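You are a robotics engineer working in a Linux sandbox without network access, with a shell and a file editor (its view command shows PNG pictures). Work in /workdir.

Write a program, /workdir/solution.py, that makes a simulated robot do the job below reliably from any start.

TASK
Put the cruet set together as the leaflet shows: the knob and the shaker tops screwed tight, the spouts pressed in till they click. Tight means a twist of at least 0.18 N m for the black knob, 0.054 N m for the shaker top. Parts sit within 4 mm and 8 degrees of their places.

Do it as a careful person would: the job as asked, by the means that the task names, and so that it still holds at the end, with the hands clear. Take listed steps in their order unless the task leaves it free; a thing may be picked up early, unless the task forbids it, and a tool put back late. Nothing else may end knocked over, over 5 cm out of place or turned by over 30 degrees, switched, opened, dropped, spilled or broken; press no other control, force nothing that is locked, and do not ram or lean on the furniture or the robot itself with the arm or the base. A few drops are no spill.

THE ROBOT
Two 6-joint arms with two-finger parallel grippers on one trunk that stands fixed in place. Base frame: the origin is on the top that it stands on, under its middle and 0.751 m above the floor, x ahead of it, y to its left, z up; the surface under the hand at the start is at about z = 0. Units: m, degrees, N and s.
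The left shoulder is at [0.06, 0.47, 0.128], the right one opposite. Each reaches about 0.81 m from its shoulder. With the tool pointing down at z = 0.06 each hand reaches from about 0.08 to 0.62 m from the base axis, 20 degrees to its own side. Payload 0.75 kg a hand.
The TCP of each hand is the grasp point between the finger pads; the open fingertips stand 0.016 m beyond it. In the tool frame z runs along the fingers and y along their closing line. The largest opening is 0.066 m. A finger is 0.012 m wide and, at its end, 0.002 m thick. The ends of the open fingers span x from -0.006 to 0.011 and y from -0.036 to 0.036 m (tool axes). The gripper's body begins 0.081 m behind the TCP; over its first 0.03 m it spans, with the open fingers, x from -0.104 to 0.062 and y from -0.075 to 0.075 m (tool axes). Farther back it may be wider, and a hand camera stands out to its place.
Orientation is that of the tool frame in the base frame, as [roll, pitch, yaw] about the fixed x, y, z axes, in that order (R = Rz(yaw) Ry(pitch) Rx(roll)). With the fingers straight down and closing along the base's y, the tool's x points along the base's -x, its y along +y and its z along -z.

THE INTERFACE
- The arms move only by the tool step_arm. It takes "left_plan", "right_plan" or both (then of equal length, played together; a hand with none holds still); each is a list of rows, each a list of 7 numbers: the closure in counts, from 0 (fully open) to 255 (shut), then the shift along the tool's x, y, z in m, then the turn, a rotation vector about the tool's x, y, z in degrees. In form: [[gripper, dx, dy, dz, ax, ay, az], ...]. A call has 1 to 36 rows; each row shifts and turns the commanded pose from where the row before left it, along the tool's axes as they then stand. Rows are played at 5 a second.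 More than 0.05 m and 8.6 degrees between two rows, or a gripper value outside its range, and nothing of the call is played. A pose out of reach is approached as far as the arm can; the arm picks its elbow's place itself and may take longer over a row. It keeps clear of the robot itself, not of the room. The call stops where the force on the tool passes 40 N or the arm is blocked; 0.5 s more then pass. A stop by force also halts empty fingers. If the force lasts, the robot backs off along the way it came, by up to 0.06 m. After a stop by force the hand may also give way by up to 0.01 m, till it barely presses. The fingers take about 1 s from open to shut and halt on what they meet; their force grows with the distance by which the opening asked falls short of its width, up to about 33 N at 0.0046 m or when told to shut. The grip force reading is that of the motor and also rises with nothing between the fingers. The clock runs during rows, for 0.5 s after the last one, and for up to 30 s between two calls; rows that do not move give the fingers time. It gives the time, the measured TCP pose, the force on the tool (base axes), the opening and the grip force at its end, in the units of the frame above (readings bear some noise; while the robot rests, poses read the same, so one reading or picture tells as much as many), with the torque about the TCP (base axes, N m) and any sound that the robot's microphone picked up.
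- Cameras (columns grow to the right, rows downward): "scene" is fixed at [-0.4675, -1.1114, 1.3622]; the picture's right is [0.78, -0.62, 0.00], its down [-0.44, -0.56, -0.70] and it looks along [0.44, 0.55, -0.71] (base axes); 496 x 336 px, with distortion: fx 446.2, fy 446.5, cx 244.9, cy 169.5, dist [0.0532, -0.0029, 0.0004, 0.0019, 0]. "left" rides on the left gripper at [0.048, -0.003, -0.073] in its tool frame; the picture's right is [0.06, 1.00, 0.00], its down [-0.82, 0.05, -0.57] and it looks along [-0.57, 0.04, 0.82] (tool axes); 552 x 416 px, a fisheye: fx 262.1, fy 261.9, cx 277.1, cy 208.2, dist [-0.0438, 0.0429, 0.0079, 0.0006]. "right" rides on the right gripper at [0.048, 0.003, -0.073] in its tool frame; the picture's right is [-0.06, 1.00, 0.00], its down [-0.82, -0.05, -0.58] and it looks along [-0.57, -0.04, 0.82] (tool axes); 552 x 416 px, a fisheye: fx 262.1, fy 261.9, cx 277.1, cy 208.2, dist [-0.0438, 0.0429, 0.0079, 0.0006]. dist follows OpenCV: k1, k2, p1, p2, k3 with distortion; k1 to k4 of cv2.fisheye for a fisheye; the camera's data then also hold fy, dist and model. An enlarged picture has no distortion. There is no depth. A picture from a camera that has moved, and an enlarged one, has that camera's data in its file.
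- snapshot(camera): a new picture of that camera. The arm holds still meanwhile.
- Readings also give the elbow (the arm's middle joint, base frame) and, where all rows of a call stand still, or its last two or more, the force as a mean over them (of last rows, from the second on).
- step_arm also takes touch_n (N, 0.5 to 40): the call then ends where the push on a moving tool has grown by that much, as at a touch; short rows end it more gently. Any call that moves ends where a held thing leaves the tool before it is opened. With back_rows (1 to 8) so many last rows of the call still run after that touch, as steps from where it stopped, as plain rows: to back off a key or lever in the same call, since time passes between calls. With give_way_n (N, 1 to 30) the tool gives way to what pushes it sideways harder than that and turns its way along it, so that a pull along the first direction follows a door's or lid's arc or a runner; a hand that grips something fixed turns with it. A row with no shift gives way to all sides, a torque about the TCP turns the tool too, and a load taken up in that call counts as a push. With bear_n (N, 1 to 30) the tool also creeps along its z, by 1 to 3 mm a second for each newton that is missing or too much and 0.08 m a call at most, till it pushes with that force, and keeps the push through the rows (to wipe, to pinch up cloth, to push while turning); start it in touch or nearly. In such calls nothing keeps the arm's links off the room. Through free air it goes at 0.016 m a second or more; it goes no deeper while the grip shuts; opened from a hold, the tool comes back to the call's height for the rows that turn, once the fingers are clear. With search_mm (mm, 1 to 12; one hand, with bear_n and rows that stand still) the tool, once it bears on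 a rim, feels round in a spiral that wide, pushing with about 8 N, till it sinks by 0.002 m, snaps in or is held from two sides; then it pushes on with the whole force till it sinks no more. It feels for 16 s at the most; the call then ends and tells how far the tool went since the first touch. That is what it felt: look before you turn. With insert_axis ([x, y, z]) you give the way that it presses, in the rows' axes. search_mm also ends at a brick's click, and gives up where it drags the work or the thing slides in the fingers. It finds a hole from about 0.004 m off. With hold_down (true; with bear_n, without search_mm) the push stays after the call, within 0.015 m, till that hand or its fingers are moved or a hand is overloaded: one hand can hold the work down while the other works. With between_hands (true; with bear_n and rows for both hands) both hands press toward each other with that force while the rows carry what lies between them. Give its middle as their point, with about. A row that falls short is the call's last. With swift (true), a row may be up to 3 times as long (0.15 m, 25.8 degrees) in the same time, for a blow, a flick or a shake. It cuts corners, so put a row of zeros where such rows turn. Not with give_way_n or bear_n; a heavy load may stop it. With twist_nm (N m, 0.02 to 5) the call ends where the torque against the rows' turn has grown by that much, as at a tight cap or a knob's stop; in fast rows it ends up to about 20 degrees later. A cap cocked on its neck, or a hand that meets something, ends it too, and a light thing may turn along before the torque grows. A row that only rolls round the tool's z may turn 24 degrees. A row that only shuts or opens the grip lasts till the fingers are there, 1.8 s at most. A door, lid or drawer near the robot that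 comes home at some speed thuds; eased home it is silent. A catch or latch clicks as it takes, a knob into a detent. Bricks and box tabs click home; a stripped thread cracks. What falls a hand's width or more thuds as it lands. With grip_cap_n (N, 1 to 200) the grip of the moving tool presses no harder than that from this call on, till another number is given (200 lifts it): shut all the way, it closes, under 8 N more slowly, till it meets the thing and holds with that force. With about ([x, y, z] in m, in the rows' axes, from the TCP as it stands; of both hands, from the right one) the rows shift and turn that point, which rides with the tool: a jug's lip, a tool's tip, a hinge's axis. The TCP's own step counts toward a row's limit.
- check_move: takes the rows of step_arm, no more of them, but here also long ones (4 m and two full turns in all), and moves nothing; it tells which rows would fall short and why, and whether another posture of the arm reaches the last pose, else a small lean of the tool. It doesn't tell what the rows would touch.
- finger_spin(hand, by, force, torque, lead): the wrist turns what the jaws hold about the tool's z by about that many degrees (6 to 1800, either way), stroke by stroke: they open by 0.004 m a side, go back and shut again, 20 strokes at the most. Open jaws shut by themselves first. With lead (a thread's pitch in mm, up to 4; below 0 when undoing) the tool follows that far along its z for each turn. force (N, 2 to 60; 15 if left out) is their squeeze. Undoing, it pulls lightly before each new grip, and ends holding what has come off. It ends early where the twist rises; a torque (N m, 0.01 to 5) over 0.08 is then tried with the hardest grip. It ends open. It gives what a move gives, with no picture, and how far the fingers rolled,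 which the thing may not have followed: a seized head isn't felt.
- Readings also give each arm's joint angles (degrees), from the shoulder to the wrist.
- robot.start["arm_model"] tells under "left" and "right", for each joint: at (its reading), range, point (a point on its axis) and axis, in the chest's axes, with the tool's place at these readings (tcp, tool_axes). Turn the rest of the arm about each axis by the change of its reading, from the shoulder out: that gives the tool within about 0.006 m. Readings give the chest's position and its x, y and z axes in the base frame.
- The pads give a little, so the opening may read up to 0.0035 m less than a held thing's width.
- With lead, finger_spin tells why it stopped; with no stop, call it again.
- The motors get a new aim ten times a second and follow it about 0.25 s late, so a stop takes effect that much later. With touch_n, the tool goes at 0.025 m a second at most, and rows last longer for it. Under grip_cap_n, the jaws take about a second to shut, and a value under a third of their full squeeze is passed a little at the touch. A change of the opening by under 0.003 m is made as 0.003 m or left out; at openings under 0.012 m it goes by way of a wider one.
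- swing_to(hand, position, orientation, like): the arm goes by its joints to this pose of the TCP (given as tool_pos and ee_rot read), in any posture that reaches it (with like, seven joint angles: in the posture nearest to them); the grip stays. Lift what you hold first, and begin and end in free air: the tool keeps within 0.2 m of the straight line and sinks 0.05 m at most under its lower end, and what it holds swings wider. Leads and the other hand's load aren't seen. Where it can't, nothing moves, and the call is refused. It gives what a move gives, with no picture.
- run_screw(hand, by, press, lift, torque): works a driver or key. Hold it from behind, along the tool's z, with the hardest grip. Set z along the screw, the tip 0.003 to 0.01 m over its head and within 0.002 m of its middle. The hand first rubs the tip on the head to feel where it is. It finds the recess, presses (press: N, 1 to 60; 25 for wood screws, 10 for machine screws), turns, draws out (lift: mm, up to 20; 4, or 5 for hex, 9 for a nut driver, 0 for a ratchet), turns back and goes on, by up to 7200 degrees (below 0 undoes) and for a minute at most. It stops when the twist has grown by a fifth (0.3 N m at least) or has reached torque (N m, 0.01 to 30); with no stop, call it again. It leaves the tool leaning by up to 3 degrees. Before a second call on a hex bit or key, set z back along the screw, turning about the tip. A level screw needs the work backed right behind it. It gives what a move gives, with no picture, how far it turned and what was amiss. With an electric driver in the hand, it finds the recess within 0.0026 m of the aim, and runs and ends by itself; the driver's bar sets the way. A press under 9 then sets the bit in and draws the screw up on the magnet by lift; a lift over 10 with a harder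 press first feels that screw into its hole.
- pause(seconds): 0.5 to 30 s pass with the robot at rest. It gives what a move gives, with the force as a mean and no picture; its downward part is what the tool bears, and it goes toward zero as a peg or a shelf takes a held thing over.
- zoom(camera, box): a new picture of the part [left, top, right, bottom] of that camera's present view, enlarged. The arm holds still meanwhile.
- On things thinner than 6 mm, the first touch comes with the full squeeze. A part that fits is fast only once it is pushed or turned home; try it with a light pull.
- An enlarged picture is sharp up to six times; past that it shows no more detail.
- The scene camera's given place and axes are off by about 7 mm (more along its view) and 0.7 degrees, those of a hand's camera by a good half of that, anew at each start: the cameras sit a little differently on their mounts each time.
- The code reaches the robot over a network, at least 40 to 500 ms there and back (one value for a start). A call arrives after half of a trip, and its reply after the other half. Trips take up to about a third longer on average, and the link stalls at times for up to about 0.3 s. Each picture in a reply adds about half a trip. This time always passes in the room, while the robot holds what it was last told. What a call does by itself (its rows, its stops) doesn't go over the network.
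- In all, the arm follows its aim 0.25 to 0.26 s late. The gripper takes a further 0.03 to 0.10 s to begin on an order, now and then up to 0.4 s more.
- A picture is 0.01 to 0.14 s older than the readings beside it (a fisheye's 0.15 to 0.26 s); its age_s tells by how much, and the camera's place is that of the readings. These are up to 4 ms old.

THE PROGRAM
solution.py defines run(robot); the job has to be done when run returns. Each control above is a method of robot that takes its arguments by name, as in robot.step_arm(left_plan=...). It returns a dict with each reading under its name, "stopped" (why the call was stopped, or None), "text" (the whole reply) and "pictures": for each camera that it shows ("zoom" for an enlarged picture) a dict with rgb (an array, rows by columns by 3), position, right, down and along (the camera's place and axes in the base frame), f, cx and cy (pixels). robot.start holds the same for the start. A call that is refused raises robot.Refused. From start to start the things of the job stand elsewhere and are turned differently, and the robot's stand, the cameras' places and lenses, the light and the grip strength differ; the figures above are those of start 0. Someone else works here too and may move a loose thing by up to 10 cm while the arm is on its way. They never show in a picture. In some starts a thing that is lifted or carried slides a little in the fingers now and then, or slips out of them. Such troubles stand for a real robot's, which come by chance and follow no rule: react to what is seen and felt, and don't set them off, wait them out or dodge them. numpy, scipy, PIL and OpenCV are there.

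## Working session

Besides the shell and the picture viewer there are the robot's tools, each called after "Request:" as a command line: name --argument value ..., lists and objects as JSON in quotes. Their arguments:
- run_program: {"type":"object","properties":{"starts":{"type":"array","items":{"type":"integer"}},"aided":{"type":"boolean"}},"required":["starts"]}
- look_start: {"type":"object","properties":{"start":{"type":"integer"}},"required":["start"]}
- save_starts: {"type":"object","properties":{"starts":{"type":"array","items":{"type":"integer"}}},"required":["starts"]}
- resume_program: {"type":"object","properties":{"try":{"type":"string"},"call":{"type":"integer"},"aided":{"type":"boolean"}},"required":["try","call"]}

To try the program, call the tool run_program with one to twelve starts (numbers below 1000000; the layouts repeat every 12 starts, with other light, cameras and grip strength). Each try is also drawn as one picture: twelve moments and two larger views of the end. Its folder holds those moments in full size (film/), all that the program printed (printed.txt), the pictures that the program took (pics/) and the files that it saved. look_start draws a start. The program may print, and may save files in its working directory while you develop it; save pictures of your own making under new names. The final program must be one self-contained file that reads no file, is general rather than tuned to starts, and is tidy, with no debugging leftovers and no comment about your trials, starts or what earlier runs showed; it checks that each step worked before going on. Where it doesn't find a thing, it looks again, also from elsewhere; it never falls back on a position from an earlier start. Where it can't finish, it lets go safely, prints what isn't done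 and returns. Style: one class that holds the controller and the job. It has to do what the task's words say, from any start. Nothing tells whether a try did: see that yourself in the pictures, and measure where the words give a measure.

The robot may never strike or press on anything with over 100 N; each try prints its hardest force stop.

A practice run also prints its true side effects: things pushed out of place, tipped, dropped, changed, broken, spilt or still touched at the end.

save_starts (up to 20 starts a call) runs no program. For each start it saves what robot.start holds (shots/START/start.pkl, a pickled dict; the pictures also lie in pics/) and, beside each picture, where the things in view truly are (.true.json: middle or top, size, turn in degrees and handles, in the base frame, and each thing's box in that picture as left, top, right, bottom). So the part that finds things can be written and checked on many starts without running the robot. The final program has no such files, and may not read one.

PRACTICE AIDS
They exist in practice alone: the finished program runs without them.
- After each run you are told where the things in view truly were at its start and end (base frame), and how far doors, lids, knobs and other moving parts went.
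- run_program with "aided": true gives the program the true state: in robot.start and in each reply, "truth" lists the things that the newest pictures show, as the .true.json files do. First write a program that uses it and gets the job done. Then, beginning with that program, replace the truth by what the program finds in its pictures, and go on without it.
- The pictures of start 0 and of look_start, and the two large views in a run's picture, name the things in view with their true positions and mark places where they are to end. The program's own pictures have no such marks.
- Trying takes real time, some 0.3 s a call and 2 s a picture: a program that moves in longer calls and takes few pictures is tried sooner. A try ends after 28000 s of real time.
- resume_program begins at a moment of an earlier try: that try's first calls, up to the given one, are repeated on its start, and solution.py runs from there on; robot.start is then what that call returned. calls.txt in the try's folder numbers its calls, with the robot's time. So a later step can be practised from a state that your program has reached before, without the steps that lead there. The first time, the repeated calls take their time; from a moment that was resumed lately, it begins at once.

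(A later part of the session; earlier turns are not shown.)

```bash
cd /workdir; cat src/b_motion.py
```

```text
class Setback(Exception):
    """A step went wrong in a way that calls for another look and another try."""


class CruetAssembler:
    """Controller for both arms, and the assembly job."""

    def __init__(self, robot):
        self.robot = robot
        self.reply = robot.start
        self.random = np.random.default_rng(0)
        self.things = {}
        self.fixtures = []
        self.views = []
        self.arms = [Record(name=hand, nominal=NOMINAL[hand], mount=(CAMERA_PLACE[hand], turn(CAMERA_TURN[hand])),
                            drift=np.zeros((6, 2)), doubt=np.tile(np.diag([(0.3 * DEG) ** 2, 0.1]), (6, 1, 1)),
                            closure=0, held=None) for hand in HANDS]
        for arm, other in zip(self.arms, self.arms[::-1]):
            arm.other = other
            self.set_errors(arm, np.zeros(len(ERROR_SIZES)))
            self.take_readings(arm)
            self.lose_anchor(arm)
        for arm in self.arms:
            arm.lens = self.make_view(arm, robot.start["pictures"][arm.name])

    # ------------------------------------------------------------------ readings

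    def call(self, name, **arguments):
        reply = getattr(self.robot, name)(**arguments)
        if "left_tool_pos" in reply:
            self.reply = reply
            for arm in self.arms:
                self.take_readings(arm)
        return reply

    @staticmethod
    def reconcile(arm, angles, position, frame, weights):
        """Joint angles that agree best with rounded angles and a rounded TCP pose."""
        origin, attitude = forward(arm.nominal, angles)
        weights = np.repeat(weights, 3)
        gap = np.r_[position - origin, turn_vector(frame @ attitude.T)]
        rows = np.vstack([jacobian(arm.nominal, angles, origin) * weights[:, None], np.eye(6)])
        return angles + np.linalg.lstsq(rows, np.r_[gap * weights, np.zeros(6)], rcond=None)[0]

    def take_readings(self, arm):
        hand, reply = arm.name, self.reply
        angles = np.delete(reply[hand + "_joint angles"], 2) * DEG * JOINT_SIGNS[hand]
        frame = Rotation.from_euler("xyz", reply[hand + "_ee_rot"], degrees=True).as_matrix()
        arm.reading = self.reconcile(arm, angles, reply[hand + "_tool_pos"], frame, [6.0, 0.6])
        arm.opening = reply[hand + "_gripper_width"]

    @staticmethod
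    def joints(arm):
        return arm.reading + arm.errors[:6]

    def pose(self, arm):
        return forward(arm, self.joints(arm))

    # ------------------------------------------------------------------ servoing

    @staticmethod
    def servo_lag(arm, q):
        """Gravity sag and half the friction band of each joint."""
        position, frame, axes, points = arm_frames(arm, q)
        masses = LINK_MASSES + (arm.held.thing.shape.mass if arm.held else 0,)
        centres = (points[2], points[3], points[3] + 0.1 * frame[:, 2], position)
        torque = sum(-9.81 * mass * np.cross(axes, centre - points)[:, 2] * (np.arange(6) < carriers)
                     for mass, centre, carriers in zip(masses, centres, (2, 3, 6, 6)))
        sag = torque / STIFFNESS
        return sag, FRICTION + LOAD_FRICTION * abs(sag)

    def command_for(self, arm, reading):
        sag, band = self.servo_lag(arm, reading)
        return reading - sag - arm.drift[:, 0] + arm.direction * band * (1 + arm.drift[:, 1])

    def learn_lag(self, arm, travelled):
        """Kalman update of each joint's offset and friction from where it came to rest."""
        surprise = self.command_for(arm, arm.reading) - arm.command
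        row = np.stack([np.ones(6), -arm.direction * self.servo_lag(arm, arm.reading)[1]], 1)
        arm.doubt[:, 0, 0] += (0.25 * DEG) ** 2 * min(1.0, 0.08 + travelled / (15 * DEG))
        spread = apply(arm.doubt, row)
        gain = spread / (dot(row, spread) + (0.13 * DEG) ** 2)[:, None]
        arm.drift += gain * np.clip(surprise, -DEG, DEG)[:, None]
        arm.drift[:, 1] = np.clip(arm.drift[:, 1], -0.7, 1.0)
        arm.doubt -= gain[:, :, None] * spread[:, None, :]

    def lose_anchor(self, arm):
        """The robot has changed the commanded pose by itself: estimate it."""
        arm.direction = np.zeros(6)
        arm.command = self.command_for(arm, arm.reading)
        arm.anchored = False

    def anchor(self, arm):
        """Make the commanded pose known again; only in free air."""
        if arm.anchored:
            return
        position, frame = forward(arm.nominal, arm.command)
        angles = Rotation.from_matrix(frame).as_euler("xyz", degrees=True)
        try:
            self.call("swing_to", hand=arm.name, position=position.tolist(), orientation=angles.tolist(),
                      like=list(self.reply[arm.name + "_joint angles"]))
        except self.robot.Refused:
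            return
        arm.anchored = True
        arm.drift[:, 0] = 0
        arm.doubt[:, 0, 0] = (0.3 * DEG) ** 2

    def rows_for(self, arm, path):
        """step_arm rows that take the true joints along a path, allowing for sag and friction."""
        rows, expected = [], arm.reading
        for q in path:
            move = q - arm.errors[:6] - expected
            moving = abs(move) > 0.05 * DEG
            arm.direction = np.where(moving, np.sign(move), arm.direction)
            expected = expected + move * moving
            command = self.command_for(arm, expected)
            for pieces in itertools.count(1):
                positions, frames = forward(arm.nominal, np.linspace(arm.command, command, pieces + 1))
                back = np.swapaxes(frames[:-1], 1, 2)
                shifts, turns = apply(back, np.diff(positions, axis=0)), turn_vector(back @ frames[1:]) / DEG
                if norm(shifts).max() < 0.049 and norm(turns).max() < 8.5:
                    break
            rows += [[arm.closure] + row for row in np.hstack([shifts, turns]).tolist()]
            arm.command = command
        return rows

    def send(self, arm, rows, **options):
        """Play rows; tells whether all of them ran."""
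        for first in range(0, len(rows), 36):
            reply = self.call("step_arm", **{arm.name + "_plan": rows[first:first + 36]}, **options)
            if reply["stopped"] or "out of reach" in reply["text"]:
                self.lose_anchor(arm)
                return False
        return True

    @staticmethod
    def still_rows(arm, count):
        return [[arm.closure] + [0.0] * 6] * count

    def follow(self, arm, path, free=True):
        """Move along true joint angles; in free air the servo model learns from the result."""
        start = arm.reading
        if not self.send(arm, self.rows_for(arm, path) + self.still_rows(arm, 1)):
            raise Setback("the %s arm was stopped: %s" % (arm.name, self.reply["stopped"]))
        if free:
            self.learn_lag(arm, abs(arm.reading - start)[:5].max())

    def straight_path(self, arm, position, frame, step, start=None):
        """Joint path along a straight line of the TCP."""
        origin, attitude = start or self.pose(arm)
        twist = turn_vector(frame @ attitude.T)
        count = int(max(norm(position - origin) / step, norm(twist) / (5 * DEG))) + 1
        share = np.arange(1, count + 1)[:, None] / count
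        path, slack = inverse(arm, origin + share * (position - origin), turn(share * twist) @ attitude)
        if slack.min() < -6 * DEG or path[:, 2].min() < 14 * DEG:
            raise Setback("the %s arm cannot move straight there" % arm.name)
        return path

    def move_straight(self, arm, position, frame=None, step=0.012, free=True):
        frame = self.pose(arm)[1] if frame is None else frame
        self.follow(arm, self.straight_path(arm, position, frame, step), free)

    def set_opening(self, arm, width, **options):
        arm.closure = int(round(255 * np.clip(1 - width / FULL_OPENING, 0, 1)))
        return self.send(arm, self.still_rows(arm, 2), **options)

    # ------------------------------------------------------------------ obstacles and paths

    def scenery(self, without=()):
        """Solids of everything that stands in the room."""
        held = [arm.held.thing.name for arm in self.arms if arm.held]
        things = [placed_solids(thing.shape.solids, thing.position, thing.frame)
                  for name, thing in self.things.items() if name not in without and name not in held]
        return np.vstack([ROBOT_SOLIDS] + self.fixtures + things)

    def arm_solids(self, arm):
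        position, frame, _, points = arm_frames(arm, self.joints(arm))
        solids = [placed_solids(HAND_SOLIDS, position, frame),
                  rod_between(points[1], points[2], 0.05), rod_between(points[2], points[3], 0.04)]
        if arm.held:
            solids.append(placed_solids(arm.held.thing.shape.solids, position + frame @ arm.held.position,
                                        frame @ arm.held.frame))
        return np.vstack(solids)

    def obstacles(self, arm, without=()):
        return np.vstack([self.scenery(without), self.arm_solids(arm.other)])

    @staticmethod
    def load_balls(held):
        balls = held.thing.shape.balls.copy()
        balls[:, :3] = held.position + balls[:, :3] @ held.frame.T
        return balls

    def moving_balls(self, arm):
        balls = hand_balls(arm.opening)
        return np.vstack([balls, self.load_balls(arm.held)]) if arm.held else balls

    @staticmethod
    def clearance(arm, q, balls, solids, limit=0.03):
        """Least distance from the hand's balls and the forearm to the solids, for each posture."""
        position, frame, _, points = arm_frames(arm, q)
        centres = position[..., None, :] + balls[:, :3] @ np.swapaxes(frame, -1, -2)
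        gaps = np.full(centres.shape[:-1], float(limit))
        for group in (balls[:, 3] <= 0.016, balls[:, 3] > 0.016):
            if group.any():
                radii = balls[group, 3]
                gaps[..., group] = distance_to(solids, centres[..., group, :], limit + radii.max()) - radii
        elbow, wrist = points[..., 2:3, :], points[..., 3:4, :]
        forearm = wrist + np.linspace(0.15, 1, 6)[:, None] * (elbow - wrist)
        forearm_gap = distance_to(solids, forearm, limit + 0.035) - 0.035
        bulky = (balls[:, 2] > -0.13) & (balls[:, 3] > 0.012)
        offset, back = centres[..., bulky, :] - wrist, unit(elbow - wrist)
        own_gap = norm(offset - np.maximum(dot(offset, back), 0)[..., None] * back) - balls[bulky, 3] - 0.02
        return np.minimum(np.concatenate([gaps, forearm_gap, 3 * own_gap], -1).min(-1), limit)

    @staticmethod
    def joint_path(arm, corners, step):
        """Evenly timed postures along straight joint moves, easing in and out."""
        dense = np.vstack([np.linspace(a, b, 30, endpoint=False) for a, b in zip(corners, corners[1:])]
                          + [corners[-1]])
        positions, frames = forward(arm, dense)
        turned = norm(turn_vector(np.swapaxes(frames[:-1], 1, 2) @ frames[1:]))
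        effort = np.maximum.reduce([norm(np.diff(positions, axis=0)), turned * 0.25,
                                    abs(np.diff(dense, axis=0)).max(1) * 0.2])
        way = np.r_[0, np.cumsum(effort + 1e-9)]
        speeds = np.r_[0.5, np.ones(int(way[-1] / step)), 0.6, 0.25]
        marks = np.cumsum(speeds) / speeds.sum() * way[-1]
        return np.stack([np.interp(marks, way, column) for column in dense.T], 1)

    @staticmethod
    def raised(arm, q, height):
        """A posture with the hand higher: straight up if the arm can, else by the shoulder."""
        position, frame = forward(arm, q)
        lifted, slack = inverse(arm, position + height * UP, frame)
        if slack > 0 and abs(lifted - q).max() < 70 * DEG:
            return lifted
        reach = max(norm((position - arm.shoulder)[:2]), 0.25)
        return np.maximum(q - np.eye(6)[1] * height / reach, JOINT_LOW)

    def find_route(self, arm, goal, margin):
        start, balls, solids = self.joints(arm), self.moving_balls(arm), self.obstacles(arm)
        ends = self.clearance(arm, np.array([start, goal]), balls, solids, margin)
        tips = forward(arm, np.array([start, goal]))[0]

        def is_free(corners):
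            path = self.joint_path(arm, corners, 0.012)
            away = np.maximum(norm(forward(arm, path)[0][:, None] - tips), 0.1 * norm(path[:, None] - [start, goal]))
            needed = np.minimum((ends - 1.5 * MM + 0.15 * away).min(1), margin - 1e-6)
            return (self.clearance(arm, path, balls, solids, margin) >= needed).all()

        heights = sorted(itertools.product((0, 0.05, 0.11, 0.19), repeat=2), key=sum)
        for up, down in heights:
            corners = [start, self.raised(arm, start, up) if up else start,
                       self.raised(arm, goal, down) if down else goal, goal]
            if is_free(corners):
                return corners
        for _ in range(120):
            up, down = self.random.uniform(0.02, 0.15, 2)
            middle = start + self.random.uniform(0.2, 0.8, 6) * (goal - start)
            middle = self.raised(arm, middle + self.random.normal(0, 12 * DEG, 6), self.random.uniform(0.05, 0.25))
            corners = [start, self.raised(arm, start, up), np.clip(middle, JOINT_LOW, JOINT_HIGH),
                       self.raised(arm, goal, down), goal]
            if is_free(corners):
                return corners
        return None

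    @staticmethod
    def rest_posture(arm):
        side = SIDE[arm.name]
        return inverse(arm, np.array([0.3, 0.42 * side, 0.3]), tool_frame(-0.7 * side, 0.15))[0]

    def travel(self, arm, goal, margin=0.025, step=0.033):
        """Go to a posture round all that is known, moving the other arm away if need be."""
        corners = self.find_route(arm, goal, margin)
        if corners is None:
            aside = self.find_route(arm.other, self.rest_posture(arm.other), margin)
            if aside is not None:
                self.anchor(arm.other)
                self.follow(arm.other, self.joint_path(arm.other, aside, step))
            corners = self.find_route(arm, goal, margin) or self.find_route(arm, goal, margin / 2)
        if corners is None:
            raise Setback("no free way for the %s arm" % arm.name)
        self.anchor(arm)
        self.follow(arm, self.joint_path(arm, corners, step))

    # ------------------------------------------------------------------ pictures

    @staticmethod
    def picture_frame(picture):
        left, _, right = np.linalg.svd(np.array([picture["right"], picture["down"], picture["along"]]).T)
        return left @ right

    def make_view(self, arm, picture):
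        place, attitude = arm.mount
        frame = self.picture_frame(picture) @ attitude.T
        reading = self.reconcile(arm, arm.reading, picture["position"] - frame @ place, frame, [8.0, 3.0])
        view = Record(arm=arm, rgb=picture["rgb"], size=picture["rgb"].shape[1::-1], reading=reading,
                      focal=np.array([picture["f"], picture.get("fy", picture["f"])]),
                      middle=np.array([picture["cx"], picture["cy"]]),
                      dist=np.r_[picture["dist"][::-1], 1] if picture.get("model") == "fisheye" else None,
                      postures=[(each, each.reading, each.opening) for each in self.arms])
        view.centre, view.frame = self.camera_pose(arm, view.reading)
        return view

    def snapshot(self, arm):
        return self.make_view(arm, self.call("snapshot", camera=arm.name)["pictures"][arm.name])

    def preview(self, arm, q):
        """The camera's view from a posture, without a picture."""
        view = Record(**vars(arm.lens))
        view.postures = [(arm, q - arm.errors[:6], arm.opening), (arm.other, arm.other.reading, arm.other.opening)]
        view.centre, view.frame = self.camera_pose(arm, q - arm.errors[:6])
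        return view

    def zoom(self, arm, centre, radius):
        """An enlarged picture of a ball in the room, or the whole picture if that does not fit."""
        lens = self.preview(arm, self.joints(arm))
        rim = project(lens, centre + radius * heading(np.arange(8) * np.pi / 4) @ frame_along(centre - lens.centre).T)
        half = max(np.ptp(rim, axis=0).max() / 2, 46)
        if half > 150:
            return self.snapshot(arm)
        middle = np.clip((rim.min(0) + rim.max(0)) / 2, half, np.array(lens.size) - half)
        reply = self.call("zoom", camera=arm.name, box=np.r_[middle - half, middle + half].tolist())
        return self.make_view(arm, reply["pictures"]["zoom"])

    def go_and_see(self, arm, points, worth, solids, nearest=0.13):
        """Bring a camera to where it shows the points, from the direction of most worth."""
        count, target = 2500, points.mean(0)
        rise = np.arcsin(self.random.uniform(0.1, 1, (count, 1)))
        sights = heading(self.random.uniform(0, 2 * np.pi, count)) * np.cos(rise) + UP * np.sin(rise)
        distances = nearest + self.random.exponential(0.05, count)
        aims = frame_along(np.array([-0.25, 0, 1]) + self.random.normal(0, 0.14, (count, 3)))
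        frames = frame_along(-sights) @ turn_about(2, self.random.uniform(0, 2 * np.pi, count)) @ np.swapaxes(aims, 1, 2)
        q, slack = inverse(arm, target + sights * distances[:, None] - frames @ (arm.mount[0] + arm.errors[6:9]), frames)
        merit = worth(sights) - 5 * distances - 0.12 * norm(q - self.joints(arm))
        order = [k for k in np.argsort(-merit) if slack[k] > 2 * DEG]
        balls, obstacles = self.moving_balls(arm), self.obstacles(arm)
        for first in range(0, len(order), 60):
            batch = q[order[first:first + 60]]
            for goal in batch[self.clearance(arm, batch, balls, obstacles) > 0.02]:
                if self.unblocked(self.preview(arm, goal), points, solids).mean() > 0.8 and self.find_route(arm, goal, 0.02):
                    self.travel(arm, goal, 0.02)
                    return True
        return False
```

```bash
cd /workdir; cat src/c_calib.py src/c_vision.py
```

```text
    # ------------------------------------------------------------------ self-calibration

    @staticmethod
    def set_errors(arm, errors):
        arm.errors = errors
        arm.shoulder, arm.tilt = arm.nominal.shoulder + errors[12:15], turn(np.r_[errors[15:], 0])

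    @staticmethod
    def camera_pose(arm, reading):
        """Where a hand's camera truly is at a joint reading."""
        position, frame = forward(arm, reading + arm.errors[:6])
        return position + frame @ (arm.mount[0] + arm.errors[6:9]), frame @ arm.mount[1] @ turn(arm.errors[9:12])

    def pose_sensitivity(self, views):
        """Refresh the views' poses; return their derivative by both arms' error terms."""
        slope = np.zeros((len(views), 6, 2, len(ERROR_SIZES)))
        for block, view in zip(slope, views):
            arm, own = view.arm, block[:, HANDS.index(view.arm.name)]
            view.centre, view.frame = self.camera_pose(arm, view.reading)
            q = view.reading + arm.errors[:6]
            own[:, :6] = jacobian(arm, q, view.centre)
            own[:3, 6:9], own[3:, 9:12] = forward(arm, q)[1], view.frame
            own[:3, 12:15], own[:, 15:] = np.eye(3), np.vstack([skew(arm.shoulder - view.centre), np.eye(3)])[:, :2]
        return slope.reshape(len(views), 6, -1)

    def correct_errors(self, step):
        for arm, part in zip(self.arms, step.reshape(2, -1)):
            self.set_errors(arm, arm.errors + part)

    @staticmethod
    def features(view):
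        grey = cv2.cvtColor(view.rgb, cv2.COLOR_RGB2GRAY)
        grey = (np.sqrt(grey / 255.0) * 255).astype(np.uint8)
        sift = cv2.SIFT_create(1300, contrastThreshold=0.012, enable_precise_upscale=True)
        points, descriptors = sift.detectAndCompute(grey, None)
        pixels = np.array([point.pt for point in points])
        rays = bearings(view, pixels)
        keep = rays[:, 2] > 0.35
        descriptors = np.sqrt(descriptors / (descriptors.sum(1, keepdims=True) + 1e-9))
        return pixels[keep], rays[keep], descriptors[keep]

    def match_views(self, views):
        """Feature rays, the view of each, and the index pairs that look alike."""
        found = [self.features(view) for view in views]
        first = np.cumsum([0] + [len(entry[0]) for entry in found])
        pairs = []
        for i, j in itertools.combinations(range(len(views)), 2):
            if norm(views[i].centre - views[j].centre) < 0.025:
                continue
            likeness = found[i][2] @ found[j][2].T
            a, b = np.arange(len(likeness)), likeness.argmax(1)
            best = likeness[a, b]
            keep = likeness.max(0)[b] == best
            likeness[a, b] = 0
            keep &= 1 - best < 0.68 * (1 - likeness.max(1))
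            keep &= norm(found[i][0] - found[j][0][b]) > 8
            if keep.sum() >= 12:
                pairs.append(np.stack([first[i] + a[keep], first[j] + b[keep]], 1))
        owner = np.repeat(np.arange(len(views)), np.diff(first))
        return np.vstack([entry[1] for entry in found]), owner, np.vstack(pairs)

    def fit_epipolar(self, views, rays, owner, pairs, prior):
        """Estimate the error terms from ray pairs; return which pairs agree."""
        i, j = owner[pairs.T]
        for scale in (0.1, 0.06, 0.04, 0.025, 0.015, 0.008, 0.005, 0.003, 0.003, 0.002):
            slope = self.pose_sensitivity(views)
            world = apply(np.array([view.frame for view in views])[owner], rays)
            centres = np.array([view.centre for view in views])
            a, b, base = world[pairs[:, 0]], world[pairs[:, 1]], centres[j] - centres[i]
            across_a, across_b, normal = np.cross(base, a), np.cross(base, b), np.cross(a, b)
            size = np.sqrt(dot(across_a, across_a) + dot(across_b, across_b))
            error = dot(across_a, b) / size
            rows = (np.einsum("nk,nkp->np", np.hstack([-normal, np.cross(across_b, a)]), slope[i])
                    + np.einsum("nk,nkp->np", np.hstack([normal, np.cross(b, across_a)]), slope[j]))
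            rows /= size[:, None]
            weight = 1 / (1 + (error / scale) ** 2) ** 2 / (3 * scale) ** 2
            known = np.concatenate([arm.errors for arm in self.arms])
            self.correct_errors(-np.linalg.solve(rows.T @ (rows * weight[:, None]) + np.diag(prior),
                                                 rows.T @ (weight * error) + prior * known))
        return abs(error) < 0.004

    def calibrate(self, views):
        """Bundle adjustment of joint offsets and camera mounts; returns the landmarks."""
        prior = np.tile(ERROR_SIZES, 2) ** -2
        rays, owner, pairs = self.match_views(views)
        pairs = pairs[self.fit_epipolar(views, rays, owner, pairs, prior)]
        links = coo_matrix((np.ones(len(pairs)), pairs.T), (len(rays), len(rays)))
        used = np.unique(pairs)
        track = np.unique(connected_components(links, directed=False)[1][used], return_inverse=True)[1]
        rays, owner, count, size = rays[used], owner[used], track.max() + 1, 6 * len(views)

        def total(index, values, length):
            sums = np.zeros((length,) + values.shape[1:])
            np.add.at(sums, index, values)
            return sums

        wobble = np.zeros((len(views), 6))
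        prior = np.r_[prior, np.tile(np.repeat([0.3 * MM, 0.05 * DEG], 3), len(views)) ** -2]
        points = None
        for round_, scale in enumerate((0.006, 0.004, 0.003, 0.002, 0.002, 0.002, 0.002, 0.002, 0)):
            slope = np.hstack([self.pose_sensitivity(views).reshape(size, -1), np.eye(size)])
            for view, shift in zip(views, wobble):
                view.centre, view.frame = view.centre + shift[:3], turn(shift[3:]) @ view.frame
            if not scale:
                break
            centres = np.array([view.centre for view in views])[owner]
            world = apply(np.array([view.frame for view in views])[owner], rays)
            across = np.swapaxes(frame_along(world)[..., :2], 1, 2)
            if points is None:
                square = np.swapaxes(across, 1, 2) @ across
                points = apply(np.linalg.inv(total(track, square, count) + 1e-9 * np.eye(3)),
                               total(track, apply(square, centres), count))
            offset = points[track] - centres
            depth = np.maximum(dot(offset, world), 0.02)
            error = apply(across, offset) / depth[:, None]
            weight = (depth > 0.05) / (1 + dot(error, error) / scale ** 2) ** 2 / scale ** 2
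            by_point = (across - error[..., None] * world[:, None]) / depth[:, None, None]
            by_view = np.concatenate([-by_point, by_point @ skew(offset)], 2)
            point_rows = np.swapaxes(by_point, 1, 2) * weight[:, None, None]
            view_rows = np.swapaxes(by_view, 1, 2) * weight[:, None, None]
            curvature = total(track, point_rows @ by_point, count) + np.eye(3)
            pull = total(track, apply(point_rows, error), count)
            if round_ >= 3:
                level = (norm(points[:, :2]) < 0.9) / (1 + (points[:, 2] / (2 * MM)) ** 2) ** 2 / MM ** 2
                curvature[:, 2, 2] += level
                pull[:, 2] += level * points[:, 2]
            spread = np.linalg.inv(curvature)
            mixed = total(track * len(views) + owner, view_rows @ by_point, count * len(views))
            mixed = mixed.reshape(count, size, 3)
            gain = mixed @ spread
            reduced = -np.tensordot(gain, mixed, ((0, 2), (0, 2)))
            for k, block in enumerate(total(owner, view_rows @ by_view, len(views))):
                reduced[6 * k:6 * k + 6, 6 * k:6 * k + 6] += block
            force = total(owner, apply(view_rows, error), len(views)).ravel() - apply(gain, pull).sum(0)
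            known = np.concatenate([arm.errors for arm in self.arms] + [wobble.ravel()])
            information = slope.T @ reduced @ slope + np.diag(prior)
            step = -np.linalg.solve(information, slope.T @ force + prior * known)
            self.correct_errors(step[:-size])
            wobble += step[-size:].reshape(-1, 6)
            points = points - apply(spread, pull + (slope @ step) @ mixed)
        self.uncertainty = np.linalg.inv(information)[:-size, :-size]
        agreeing = total(track, norm(error) < 0.003, count)
        return points[(agreeing >= 3) & (np.trace(spread, axis1=1, axis2=2) < (5 * MM) ** 2)]

    # ------------------------------------------------------------------ fitting shapes to pictures

    @staticmethod
    def pixel_size(view, point):
        """Width of a pixel at a point, in metres."""
        across = frame_along(point - view.centre)[:, :2].T * MM
        return MM / norm(project(view, point + across) - project(view, point)).mean()

    @staticmethod
    def tones(rgb):
        """Log brightness and two log colour ratios."""
        mix = np.array([[0.3, 0.5, 0.2], [1.0, -1.0, 0.0], [0.0, -1.0, 1.0]], np.float32)
        return np.log(rgb.astype(np.float32) + 10) @ mix.T

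    @staticmethod
    def tint_match(view, tones, tint):
        """How much more pixels look like a tint than like the table or the boards, from 0 to 1."""
        def likeness(name):
            offset = (tones - view.arm.light - TINTS[name][0]) / TINTS[name][1]
            return 1 / (1 + dot(offset, offset) / 8) ** 4

        own = likeness(tint)
        return own / (own + likeness("table") + likeness("board") * (tint != "board") + 0.07)

    @staticmethod
    def sample(image, pixels):
        pixels = np.clip(pixels, -5, 2000).astype(np.float32)
        return cv2.remap(image, pixels[..., 0], pixels[..., 1], cv2.INTER_LINEAR, borderMode=cv2.BORDER_REPLICATE)

    @staticmethod
    def view_balls(view):
        """Balls of both arms as they stood when a picture was taken."""
        found = []
        for arm, reading, opening in view.postures:
            position, frame, _, points = arm_frames(arm, reading + arm.errors[:6])
            balls = hand_balls(opening)
            if arm is view.arm:
                balls = balls[:2 * len(FINGER_BALLS)]
            balls[:, :3] = position + balls[:, :3] @ frame.T
            links = np.vstack([np.linspace(points[1], points[2], 8), np.linspace(points[2], points[3], 8)[:-1]])
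            found += [balls * [1, 1, 1, 1.15] + [0, 0, 0, MM], np.c_[links, np.full(len(links), 0.035)]]
        return np.vstack(found)

    def unblocked(self, view, points, solids):
        """Which points lie inside a picture with nothing known in front of them."""
        pixels, offset = project(view, points), points - view.centre
        depth = norm(offset)
        rays = offset / depth[:, None]
        clear = ((pixels > 3) & (pixels < np.array(view.size) - 4)).all(1) & (rays @ view.frame[:, 2] > 0.42)
        if not clear.any():
            return clear
        balls = self.view_balls(view)
        towards = balls[:, :3] - view.centre
        along = rays @ towards.T
        covered = (dot(towards, towards) - along ** 2 < balls[:, 3] ** 2) & (along > 0) & (along < depth[:, None] + 2 * MM)
        clear &= ~covered.any(1)
        steps = np.r_[0.002, 0.005, np.arange(0.009, 0.05, 0.006), np.arange(0.054, 0.24, 0.012)]
        steps = np.minimum(steps, depth[clear, None] - 0.02)
        probes = points[clear, None] - steps[..., None] * rays[clear, None]
        clear[clear] = distance_to(solids, probes, 0).min(1) > -0.7 * MM
        return clear

    def patch(self, view, centre, radius, step):
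        """The picture redrawn on a square that faces the camera, with the points of that square."""
        axes = frame_along(centre - view.centre)
        marks = np.arange(-int(radius / step), int(radius / step) + 1) * step
        points = centre + marks[None, :, None] * axes[:, 0] + marks[:, None, None] * axes[:, 1]
        blur = 0.45 * step / self.pixel_size(view, centre)
        image = cv2.GaussianBlur(view.rgb, (0, 0), blur) if blur > 0.6 else view.rgb
        return self.tones(self.sample(image, project(view, points))), points, axes

    def search(self, shape, centre, views, frames, span, solids, heights, count=3):
        """Best poses of a shape near a point, by edge and tint votes; its lowest point lies within heights."""
        step = shape.spacing / 2.2
        shifts = int(span / step / 2)
        marks = np.arange(-shifts, shifts + 1) * 2 * step
        moves = np.stack(np.meshgrid(marks, marks, marks, indexing="ij"), -1).reshape(-1, 3)
        moves = moves[norm(moves) <= span]
        slide = int(span / step) + 1
        total = np.zeros((len(frames), len(moves)), np.float32)
        for view in views:
            tones, square, axes = self.patch(view, centre, (shape.reach + span) * 1.15 + 4 * step, step)
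            size, depth = len(square), norm(centre - view.centre)
            coarse = square[::4, ::4] + (view.centre - square[::4, ::4]) * (shape.reach * 0.6 / depth)
            clear = self.unblocked(view, coarse.reshape(-1, 3), solids).reshape(coarse.shape[:2])
            if not clear.any():
                continue
            clear = np.kron(clear, np.ones((4, 4), np.float32))[2:, 2:]
            clear = np.pad(clear, (0, 2), "edge")[:size, :size]
            smooth = cv2.GaussianBlur(tones, (0, 0), 0.7) * np.float32([1, 1.6, 1.6])
            gx, gy = (cv2.Sobel(smooth, -1, *order, scale=0.125) for order in ((1, 0), (0, 1)))
            power = dot(gx, gx) + dot(gy, gy)
            scale = clear / (power + 0.35 * cv2.GaussianBlur(power, (0, 0), 2.0) + 0.02 ** 2)
            maps = np.dstack([(dot(gx, gx) - dot(gy, gy)) * scale, 2 * dot(gx, gy) * scale, -0.2 * clear])
            tints = np.dstack([(self.tint_match(view, tones, tint) - 0.3) * clear for tint in shape.tints])

            def windows(image, points):
                local = (points + centre - view.centre) @ axes
                corner = np.rint(local[:, :2] / local[:, 2:] * depth / step).astype(int) + size // 2 - slide
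                corner = np.clip(corner, 0, size - 2 * slide - 1)
                strips = np.lib.stride_tricks.sliding_window_view(image, (2 * slide + 1, 2 * slide + 1), (1, 2))
                return strips[:, corner[:, 1], corner[:, 0]].reshape(-1, (2 * slide + 1) ** 2)

            maps, tints = (np.ascontiguousarray(np.moveaxis(image, 2, 0), np.float32) for image in (maps, tints))
            eyes = (view.centre - centre) @ frames + shape.middle
            local = (moves + centre - view.centre) @ axes
            cell = np.clip(np.rint(local[:, :2] / local[:, 2:] * depth / step).astype(int) + slide, 0, 2 * slide)
            cell = cell[:, 1] * (2 * slide + 1) + cell[:, 0]
            trust = min(1.0, 1.1 * MM / self.pixel_size(view, centre))
            for k, (points, tangents, weights) in enumerate(zip(*outline(shape, eyes))):
                shown = weights > 0
                along = tangents[shown] @ frames[k].T @ axes
                angle = 2 * np.arctan2(along[:, 1], along[:, 0])
                mix = np.float32([-np.cos(angle), -np.sin(angle), np.ones_like(angle)] * weights[shown])
                votes = mix.ravel() @ windows(maps, (points[shown] - shape.middle) @ frames[k].T)
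                skin = shape.skin
                area = skin[:, 6] * dot(unit(eyes[k] - skin[:, :3]), skin[:, 3:6]) / (shape.spacing * TINT_BAND)
                skin, area = skin[area > 0], area[area > 0]
                mix = np.float32(area * (skin[:, 7] == np.arange(len(tints))[:, None]))
                votes += mix.ravel() @ windows(tints, (skin[:, :3] - shape.middle) @ frames[k].T)
                total[k] += trust * votes[cell]
        lowest = ((shape.edges[:, :3] - shape.middle) @ frames[:, 2].T).min(0)
        lowest = centre[2] + moves[:, 2] + lowest[:, None]
        total[(lowest < heights[0] - 1.5 * step) | (lowest > heights[1] + 1.5 * step)] = -1e6
        poses = []
        for _ in range(count):
            k, m = np.unravel_index(total.argmax(), total.shape)
            poses.append((centre + moves[m] - frames[k] @ shape.middle, frames[k]))
            axis = 2 if shape.turned else 0
            alike = frames[:, :, axis] @ frames[k, :, axis] > np.cos(25 * DEG)
            total[np.ix_(alike, norm(moves - moves[m]) < 6 * MM)] = -1e6
        return poses

    def find_edges(self, view, image, points, tangents, window, grain):
        """For outline samples: the direction across, the offset to the best edge, and its strength."""
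        across = unit(np.cross(tangents, points - view.centre))
        pixels = project(view, points)
        side, ahead = ((project(view, points + grain * way) - pixels) for way in (across, tangents))
        half = int(2.2 * window / grain) + 2
        marks = np.arange(-half, half + 1)
        line = pixels[:, None] + marks[:, None] * side[:, None]
        lines = [self.sample(image, line + k * ahead[:, None]).astype(np.float32) for k in (-2, -1, 0, 1, 2)]
        behind, tones, beyond = (self.tones(sum(part) / len(part)) * np.float32([1, 1.6, 1.6])
                                 for part in (lines[:2], lines, lines[3:]))
        change, askew = norm(tones[:, 2:] - tones[:, :-2]), norm(beyond - behind)[:, 2:-2]
        before, here, after = change[:, :-2], change[:, 1:-1], change[:, 2:]
        offsets = (marks[2:-2] + 0.5 * (after - before) / np.maximum(2 * here - before - after, 1e-6)) * grain
        strength = (here >= before) * (here > after) * here ** 2 / (here ** 2 + 0.06 ** 2 + 2 * askew ** 2 + 0.1 * change.max(1)[:, None] ** 2)
        best = np.arange(len(points)), (strength * np.exp(-0.5 * np.minimum((offsets / window) ** 2, 50))).argmax(1)
        return across, np.clip(offsets[best], -3 * window, 3 * window), np.minimum(1.15 * strength[best], 1)

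    def refine(self, shape, position, frame, views, solids, window=2.5 * MM, prior=None):
        """Pull a pose onto the edges in the pictures.

        The prior is a 6 x 6 information matrix for shift and turn about the shape's middle.
        """
        prior = np.diag(np.repeat([15 * MM, 25 * DEG], 3) ** -2) if prior is None else prior
        middle, moved = position + frame @ shape.middle, np.zeros(6)
        sights = []
        for view in views:
            pixel = self.pixel_size(view, middle)
            grain = max(0.7 * pixel, 0.25 * MM)
            sights.append(Record(view=view, grain=grain, clear=None, image=view.rgb if grain < 1.3 * pixel
                                 else cv2.GaussianBlur(view.rgb, (0, 0), 0.45 * grain / pixel)))
        for round_ in range(8):
            information, pull, tally = prior.copy(), -prior @ moved, []
            for sight in sights:
                view, reach = sight.view, max(window * 0.72 ** round_, 0.45 * MM, 1.1 * sight.grain)
                points, tangents, weights = (part[0] for part in outline(shape, ((view.centre - position) @ frame)[None]))
                points, tangents = position + points @ frame.T, tangents @ frame.T
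                if round_ in (0, 4):
                    sight.clear = weights > 0
                    sight.clear[sight.clear] = self.unblocked(view, points[sight.clear], solids)
                shown = sight.clear & (weights > 0)
                if shown.sum() < 4:
                    tally.append((0, 0, 0))
                    continue
                across, offsets, strength = self.find_edges(view, sight.image, points[shown], tangents[shown], reach, sight.grain)
                agree = weights[shown] * strength * np.exp(-0.25 * (offsets / reach) ** 2)
                rows = np.hstack([across, np.cross(points[shown] - middle, across)])
                weighted = rows.T * agree / (0.6 * MM + sight.grain) ** 2
                information += weighted @ rows
                pull += weighted @ offsets
                tally.append(((agree * np.exp(-0.25 * (offsets / reach) ** 2)).sum(), weights[shown].sum(), weights.sum()))
            step = np.linalg.solve(information, pull)
            moved += step
            middle, frame = middle + step[:3], turn(step[3:]) @ frame
            position = middle - frame @ shape.middle
        tally = np.array(tally, float).reshape(-1, 3)
        return Record(shape=shape, position=position, frame=frame, spread=np.linalg.inv(information), tally=tally,
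                      support=tally[:, 0].sum() / (tally[:, 1].sum() + 3),
                      sightings=(tally[:, 1] / (tally[:, 2] + 1e-9)).sum())
```

```bash
cd /workdir; cat src/c_where.py src/d_survey.py; cat t_inv.py lib.py x1.py x2.py mkres.py
```

```text
    # ------------------------------------------------------------------ finding things

    def measure_light(self, views):
        for arm in self.arms:
            tones = np.vstack([self.tones(view.rgb[::4, ::4]).reshape(-1, 3) for view in views if view.arm is arm])
            arm.light = np.median(tones[tones[:, 0] > np.percentile(tones[:, 0], 80)], 0)

    def best_views(self, views, centre, solids, count, radius=0.015):
        """The nearest pictures that show a place, from different sides if possible."""
        points = centre + radius * np.vstack([heading(np.arange(5) * 0.4 * np.pi), UP])
        worth = np.array([self.unblocked(view, points, solids).mean() ** 2 / norm(centre - view.centre) for view in views])
        sights, chosen = unit([view.centre - centre for view in views]), []
        while len(chosen) < count and worth.max() > 0.2:
            best = worth.argmax()
            chosen.append(views[best])
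            worth *= 1 - 0.5 * np.exp(-(angle_between(sights, sights[best]) / (25 * DEG)) ** 2)
            worth[best] = 0
        return chosen

    def tint_share(self, thing, views, solids):
        """How well the pictures show a shape's colours on its surface, and other colours round it."""
        shape, sums = thing.shape, np.full((2, 2), [0.0, 1e-9])
        points, normals = thing.position + shape.skin[:, :3] @ thing.frame.T, shape.skin[:, 3:6] @ thing.frame.T
        for view in views:
            facing = dot(unit(view.centre - points), normals)
            shown = facing > 0.25
            shown[shown] = self.unblocked(view, points[shown], solids)
            if shown.any():
                around = heading(np.arange(12) * np.pi / 6) @ frame_along(middle_of(thing) - view.centre).T
                girth = ((points - middle_of(thing)) @ around.T).max(0)[:, None] + 0.007
                both = np.vstack([points[shown], middle_of(thing) + around * girth])
                tones = self.tones(self.sample(view.rgb, project(view, both)[None])[0])
                match = np.array([self.tint_match(view, tones, tint) for tint in shape.tints])
                area = (facing * shape.skin[:, 6])[shown]
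                sums[0] += np.choose(shape.skin[shown, 7].astype(int), match[:, :-12]) @ area, area.sum()
                sums[1] += match[-1, -12:].mean(), 1
        inside, outside = sums[:, 0] / sums[:, 1]
        return max(inside - 0.6 * outside * (shape.tints[-1] != "metal"), 0)

    def table_grid(self, views):
        """A grid over the table, with the colour that each picture shows at each point."""
        points = np.stack(np.meshgrid(np.arange(0.04, 0.56, GRID_STEP), np.arange(-0.58, 0.58, GRID_STEP),
                                      GRID_LEVELS, indexing="ij"), -1)
        seen = []
        for view in views:
            coarse = points[1::3, 1::3, 1:2]
            clear = self.unblocked(view, coarse.reshape(-1, 3), ROBOT_SOLIDS[1:]).reshape(coarse.shape[:3])
            clear = np.pad(np.kron(clear, np.ones((3, 3, 1), np.float32)), ((0, 2), (0, 2), (0, 0)))
            weight = ndimage.minimum_filter(clear, (3, 3, 1))[:len(points), :points.shape[1]]
            weight = np.float32(weight / norm(points - view.centre) ** 2 * (norm(points - view.centre) < 0.6))
            pixels = project(view, points).reshape(len(points), -1, 2)
            seen.append((view, weight, self.sample(view.rgb, pixels).reshape(points.shape)[weight > 0]))
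        return Record(points=points, seen=seen, votes={})

    def proposals(self, shape, grid):
        """Places at which a patch of a shape's colour and size shows from all sides, the best first."""
        tint = shape.tints[-1]
        if tint not in grid.votes:
            total, weights = np.zeros((2,) + grid.points.shape[:3], np.float32)
            for view, weight, colours in grid.seen:
                total[weight > 0] += weight[weight > 0] * self.tint_match(view, self.tones(colours), tint)
                weights += weight
            grid.votes[tint] = total / (weights + 12)
        size = shape.solids[:, 15:].max() if shape.turned else shape.reach * 0.6
        blur = np.array([size, size, 0]) / GRID_STEP
        free = distance_to(np.vstack([ROBOT_SOLIDS[1:]] + self.fixtures), grid.points * [1, 1, 0.5], 0.02) > 0.015
        votes = grid.votes[tint] * (free | shape.turned)
        score = ndimage.gaussian_filter(votes, 0.5 * blur) - 0.8 * shape.turned * ndimage.gaussian_filter(votes, 1.7 * blur)
        if shape.turned:
            free &= distance_to(self.scenery(("left board", "right board")), grid.points, 0.004) > 0.002
            choices = [(shape.skin[:, 2].mean(), shape.middle[2]), (size, size)]
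        else:
            choices = [(shape.skin[0, 2], shape.middle[2])]
        seen_at, middles = np.array(choices).T + 0.005
        levels = abs(GRID_LEVELS[:, None] - seen_at).argmin(0)
        score, points = (score * free)[:, :, levels], grid.points[:, :, levels, :2]
        while score.max() > 0.04:
            best = np.unravel_index(score.argmax(), score.shape)
            yield np.r_[points[best], middles[best[2]]]
            score[norm(points - points[best]) < max(size, 0.014)] = 0

    def fit_near(self, shape, centre, views, solids, frames, span):
        """The best fit of a shape that rests near a point; its merit tells how sure the pictures make it."""
        views = self.best_views(views, centre, solids, 5 if shape.turned else 7, 0.5 * shape.reach)
        if not views:
            return None
        columns = centre * [1, 1, 0] + shape.reach * heading(np.arange(8) * np.pi / 4)[:, None] + np.arange(0.001, 0.03, 0.002)[:, None] * UP
        ground = (distance_to(solids, columns, 0.001) < 0).sum(1) * 0.002
        level = None if shape.turned else np.diag(np.array([0.03, 0.03, 0.002, 0.002, 0.002, 0.3]) ** -2)
        fits = [self.refine(shape, position, frame, views, solids, 1.1 * shape.spacing, level) for position, frame
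                in self.search(shape, centre, views, frames, span, solids, (ground.min(), ground.max()))]
        for fit in fits:
            fit.tint = self.tint_share(fit, views, solids)
            fit.gap = distance_to(solids, fit.position + shape.edges[:, :3] @ fit.frame.T, 0.02).min() * shape.turned
            fit.merit = fit.support * np.sqrt(fit.tint * min(1.0, fit.sightings / 2.5)) / (1 + (fit.gap / 0.007) ** 2)
        return max(fits, key=lambda fit: fit.merit)

    @staticmethod
    def overlap(thing, solids):
        """How deep a thing reaches into solids."""
        balls = thing.shape.balls
        return (balls[:, 3] - distance_to(solids, thing.position + balls[:, :3] @ thing.frame.T, 0.02)).max()

    def find_things(self, names, grid, tries=6):
        """Look for things anywhere in the pictures of a grid; the surest fits take their places first."""
        views, candidates = [entry[0] for entry in grid.seen], []
        for name in names:
            self.things.pop(name, None)
        for shape in {shape_of(name).name: shape_of(name) for name in names}.values():
            wanted, solids, found = sum(shape_of(name) is shape for name in names), self.scenery(), []
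            frames = LOOSE_ATTITUDES if shape.turned else turn_about(2, np.arange(0, 360, 4) * DEG)
            for place in itertools.islice(self.proposals(shape, grid), tries + 2 * wanted):
                if any(fit.merit > SURE and norm(middle_of(fit) - place) < shape.reach for fit in found):
                    continue
                fit = self.fit_near(shape, place, views, solids, frames, max(0.011, 0.4 * shape.reach))
                found += [fit] if fit else []
                if sum(fit.merit > SURE for fit in found) >= wanted + (shape.name in ("spout", "top")):
                    break
            candidates += found
        self.log += candidates
        for fit in sorted(candidates, key=lambda fit: -fit.merit):
            name = next((name for name in names if shape_of(name) is fit.shape and name not in self.things), None)
            if name and fit.merit > DOUBTFUL and self.overlap(fit, self.scenery()) < 0.007:
                fit.name, self.things[name] = name, fit
        return [name for name in names if name not in self.things]

    def find_leaflet(self, marks):
        """A solid for the leaning leaflet and the room behind it, from the landmarks on its face."""
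        marks = marks[(marks[:, 2] > 0.02) & (marks[:, 0] > 0.42) & (norm(marks[:, :2]) < 0.9)]
        frames = turn_about(2, np.arange(-45, 46) * DEG) @ turn_about(1, LEAFLET_LEAN)
        depths = marks @ frames[:, :, 0].T
        level = abs(depths[:, None] - depths) < 0.003
        if len(marks) == 0 or level.sum(1).max() < 8:
            return UNSEEN[2:]
        mark, k = np.unravel_index(level.sum(1).argmax(), depths.shape)
        face = marks[level[mark, :, k]] @ frames[k] / MM
        depth = np.median(face[:, 0])
        foot = depth * np.tan(LEAFLET_LEAN)
        solid = box((depth - 2, min(face[:, 1].max() - 430, face[:, 1].min()), foot),
                    (depth + 200, max(face[:, 1].min() + 430, face[:, 1].max()), foot + 315))
        return placed_solids([solid], np.zeros(3), frames[k])

    def survey(self):
        """Photograph the table from all round and calibrate both arms on the pictures."""
        self.fixtures = [UNSEEN]
        for arm in self.arms:
            start = self.joints(arm)
            self.follow(arm, self.joint_path(arm, [start, self.raised(arm, start, 0.06)], 0.03))
            self.lose_anchor(arm)
        self.travel(self.arms[1], self.rest_posture(self.arms[1]), 0.035)
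        for arm in self.arms:
            for *position, yaw, lean in SURVEY[arm.name]:
                self.travel(arm, inverse(arm, np.array(position), tool_frame(yaw * DEG, lean * DEG))[0], 0.035)
                self.views.append(self.snapshot(arm))
            self.travel(arm, self.rest_posture(arm), 0.035)
        return self.calibrate(self.views)
from t_fit2 import *
for s in map(int,sys.argv[1:]):
    j=survey_ck(s); j.log=[]; j.measure_light(j.views); t0=time.process_time()
    j.fixtures=[j.find_leaflet(j.marks)]; g=j.table_grid(j.views)
    miss=j.find_things(LARGE_THINGS,g,3)+j.find_things(SMALL_THINGS,g); L=j.fixtures[0][0]
    print('start',s,'cpu %.0f'%(time.process_time()-t0),miss,'leaflet',L[:3],'yaw %.0f w %.2f'%(np.arctan2(-L[4],L[7])/DEG,2*L[13]))
    ims=[]; o=[]
    for name in LARGE_THINGS+SMALL_THINGS:
        if name in miss: continue
        T=[t for n,L in j.truth.items() for t in L if NAMES[n]==shape_of(name).name]; f=j.things[name]
        d=min([norm(middle_of(f)-to_cal(s,t['centre'])) for t in T],default=0)/MM
        tl=angle_between(f.frame[:,2],UP)/DEG
        rival=max([u.merit for u in j.log if u.shape is f.shape and all(norm(middle_of(u)-middle_of(w))>.015 for w in j.things.values() if w.shape is f.shape)],default=0)
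        o.append('%s %.0f/%.0f%s%s'%(name[:3]+name[-1]*(name[-1] in'123'),f.merit*100,rival*100,' T%.0f'%tl if tl>4 else '',' D%.0f!'%d if d>3 else ''))
        ims+=[label(draw(j,v,f,150,j.scenery([name])),name) for v in j.best_views(j.views,middle_of(f),j.scenery([name]),2)]
    print('   ',', '.join(o),flush=True)
    cv2.imwrite(f"v/inv{s}.png",grid(ims,12)); pickle.dump(j.__dict__,open(f'sv/{s}_inv.pkl','wb'))
# offline loader: builds the solution's namespace from src/
import os,glob
os.environ['OPENBLAS_NUM_THREADS']='1'
for _f in sorted(glob.glob('/workdir/src/*.py')): pass
exec(compile(''.join(open(f).read() for f in sorted(glob.glob('/workdir/src/[a-y]*.py'))),'/workdir/v/built.py','exec'))
open('/workdir/v/built.py','w').write(''.join(open(f).read() for f in sorted(glob.glob('/workdir/src/[a-y]*.py'))))
import pickle,sys,time,json
np.set_printoptions(precision=2,suppress=True,linewidth=190); cv2.setNumThreads(1)
def fake(start):
    return CruetAssembler(Record(start=pickle.load(open(f'/workdir/shots/{start}/start.pkl','rb'))))
def hcat(ims):
    h=max(i.shape[0] for i in ims); return np.hstack([np.pad(i,((0,h-i.shape[0]),(0,2),(0,0))) for i in ims])
def vcat(ims):
    w=max(i.shape[1] for i in ims); return np.vstack([np.pad(i,((0,2),(0,w-i.shape[1]),(0,0))) for i in ims])
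def grid(ims,n): return vcat([hcat(ims[i:i+n]) for i in range(0,len(ims),n)])
def bright(rgb): return (255*(rgb[:,:,::-1]/255.)**.7).astype(np.uint8).copy()
def ck(path):
    j=CruetAssembler.__new__(CruetAssembler); j.__dict__.update(pickle.load(open(path,'rb')))
    for t in j.things.values(): t.shape=SHAPES[t.shape.name]
    return j
def survey_ck(s): return ck(f'/workdir/sv/{s}.pkl')
NAMES={'cruet stand':'stand','holed rack':'rack','wooden stem':'stem','white collar':'collar','oil bottle':'oil','vinegar bottle':'vinegar','salt caster':'salt','pepper caster':'pepper','sugar caster':'sugar','mustard pot':'pot','blue liner':'liner','mustard lid':'lid','mustard dipper':'dipper','black knob':'knob','pouring spout':'spout','shaker top':'top'}
def draw(j,view,fit,size=220,solids=None,zoom=1.35,rad=None):
    sh=fit.shape; c=fit.position+fit.frame@sh.middle; ax=frame_along(c-view.centre); rad=rad or sh.reach*zoom
    m=np.linspace(-rad,rad,size); P=c+m[None,:,None]*ax[:,0]*-1+m[:,None,None]*ax[:,1]*-1
    im=bright(j.sample(view.rgb,project(view,P)))
    p,t,w=(a[0] for a in outline(sh,((view.centre-fit.position)@fit.frame)[None])); p=fit.position+p[w>0]@fit.frame.T
    ok=j.unblocked(view,p,ROBOT_SOLIDS if solids is None else solids)
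    l=(p-view.centre)@ax; uv=-l[:,:2]/l[:,2:]*norm(c-view.centre)/rad*(size-1)/2+(size-1)/2
    for q,o in zip(uv,ok): cv2.circle(im,tuple(np.round(q*16).astype(int).tolist()),12,(255,0,255) if o else (128,64,0),-1,cv2.LINE_AA,4)
    return im
def label(im,t): cv2.putText(im,t,(2,11),0,.38,(0,255,255),1); return im
def run(robot):
    d = Dev(robot)
    d.marks = d.survey()
    d.say({h:(np.degrees(a.errors[:6]),a.errors[6:9]*1e3) for h,a in d.arms.items()})
    d.checkpoint('survey')
_f = Dev.follow
def follow(s, arm, path, free=True):
    s.lastpath = path; _f(s, arm, path, free)
Dev.follow = follow
def run(robot):
    d = Dev(robot); d.shots = []
    jobs = [(0,'top 1'),(0,'top 2'),(0,'top 3'),(0,'lid'),(0,'liner'),(0,'knob'),(0,'collar'),(0,'stem'),(0,'rack'),(0,'stand'),(1,'salt'),(1,'sugar'),(1,'pepper'),(1,'oil'),(1,'vinegar'),(1,'pot'),(1,'spout 1'),(1,'spout 2'),(1,'dipper')]
    for h, n in jobs:
        arm = d.arms[h]; t = d.things[n]; c = t.position + t.frame @ t.shape.middle; seen = []
        if h == 1 and n == 'salt': d.travel(d.arms[0], d.rest_posture(d.arms[0]))
        for el in (15, 60) if n not in ('top 2','top 3','pepper','vinegar') else (25,):
            P = c + .5 * min(t.shape.reach, .03) * np.vstack([heading(np.arange(5) * .4 * np.pi), UP])
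            def worth(s): return -(np.arcsin(s[:, 2]) / DEG - el) ** 2 / 500 - sum(np.exp(-(angle_between(s * [1, 1, 0], u * [1, 1, 0]) / .7) ** 2) for u in seen)
            try: ok = d.go_and_see(arm, P, worth, d.scenery([n]), .12 if t.shape.turned else .2)
            except Setback as e: ok = False; d.say(e, np.degrees(d.lastpath[::3]))
            if ok:
                v = d.zoom(arm, c, t.shape.reach * 1.2); seen.append(unit(v.centre - c)); d.shots.append((n, v))
                d.say(n, np.degrees(np.arcsin(seen[-1][2])), norm(v.centre - c))
                if not t.shape.turned:
                    for k in ((-80, -110, 18), (-80, 110, 18), (55, 110, 18), (55, -110, 18), (0, 0, 170 if n == 'stand' else 45)):
                        d.shots.append((n, d.zoom(arm, t.position + t.frame @ np.array(k) * MM, .02)))
            else: d.say(n, 'no view')
    d.checkpoint('shots')
from t_fit2 import *
for s in map(int,sys.argv[1:]):
    j=survey_ck(s); j.measure_light(j.views); j.things={}
    for k,f in enumerate(pickle.load(open(f'sv/{s}_fits.pkl','rb'))):
        n=f[0] if f[0]!='spout' else ('spout 1' if 'spout 1' not in j.things else 'spout 2')
        j.things[n]=Record(name=n,shape=SHAPES[f[0]],position=f[1],frame=f[2])
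    j.fixtures=[UNSEEN[2:],[box((170,-400,0),(460,440,12)),box((190,-380,0),(245,-160,30)),box((490,-320,0),(700,160,130))]]
    j.fixtures=[np.array(f) for f in j.fixtures]
    j.log=[]; j.find_things(['top 1','top 2','top 3'],j.views); del j.log
    print({n:t.position for n,t in j.things.items() if 'top' in n})
    pickle.dump(j.__dict__,open(f'sv/{s}_res.pkl','wb'))
```

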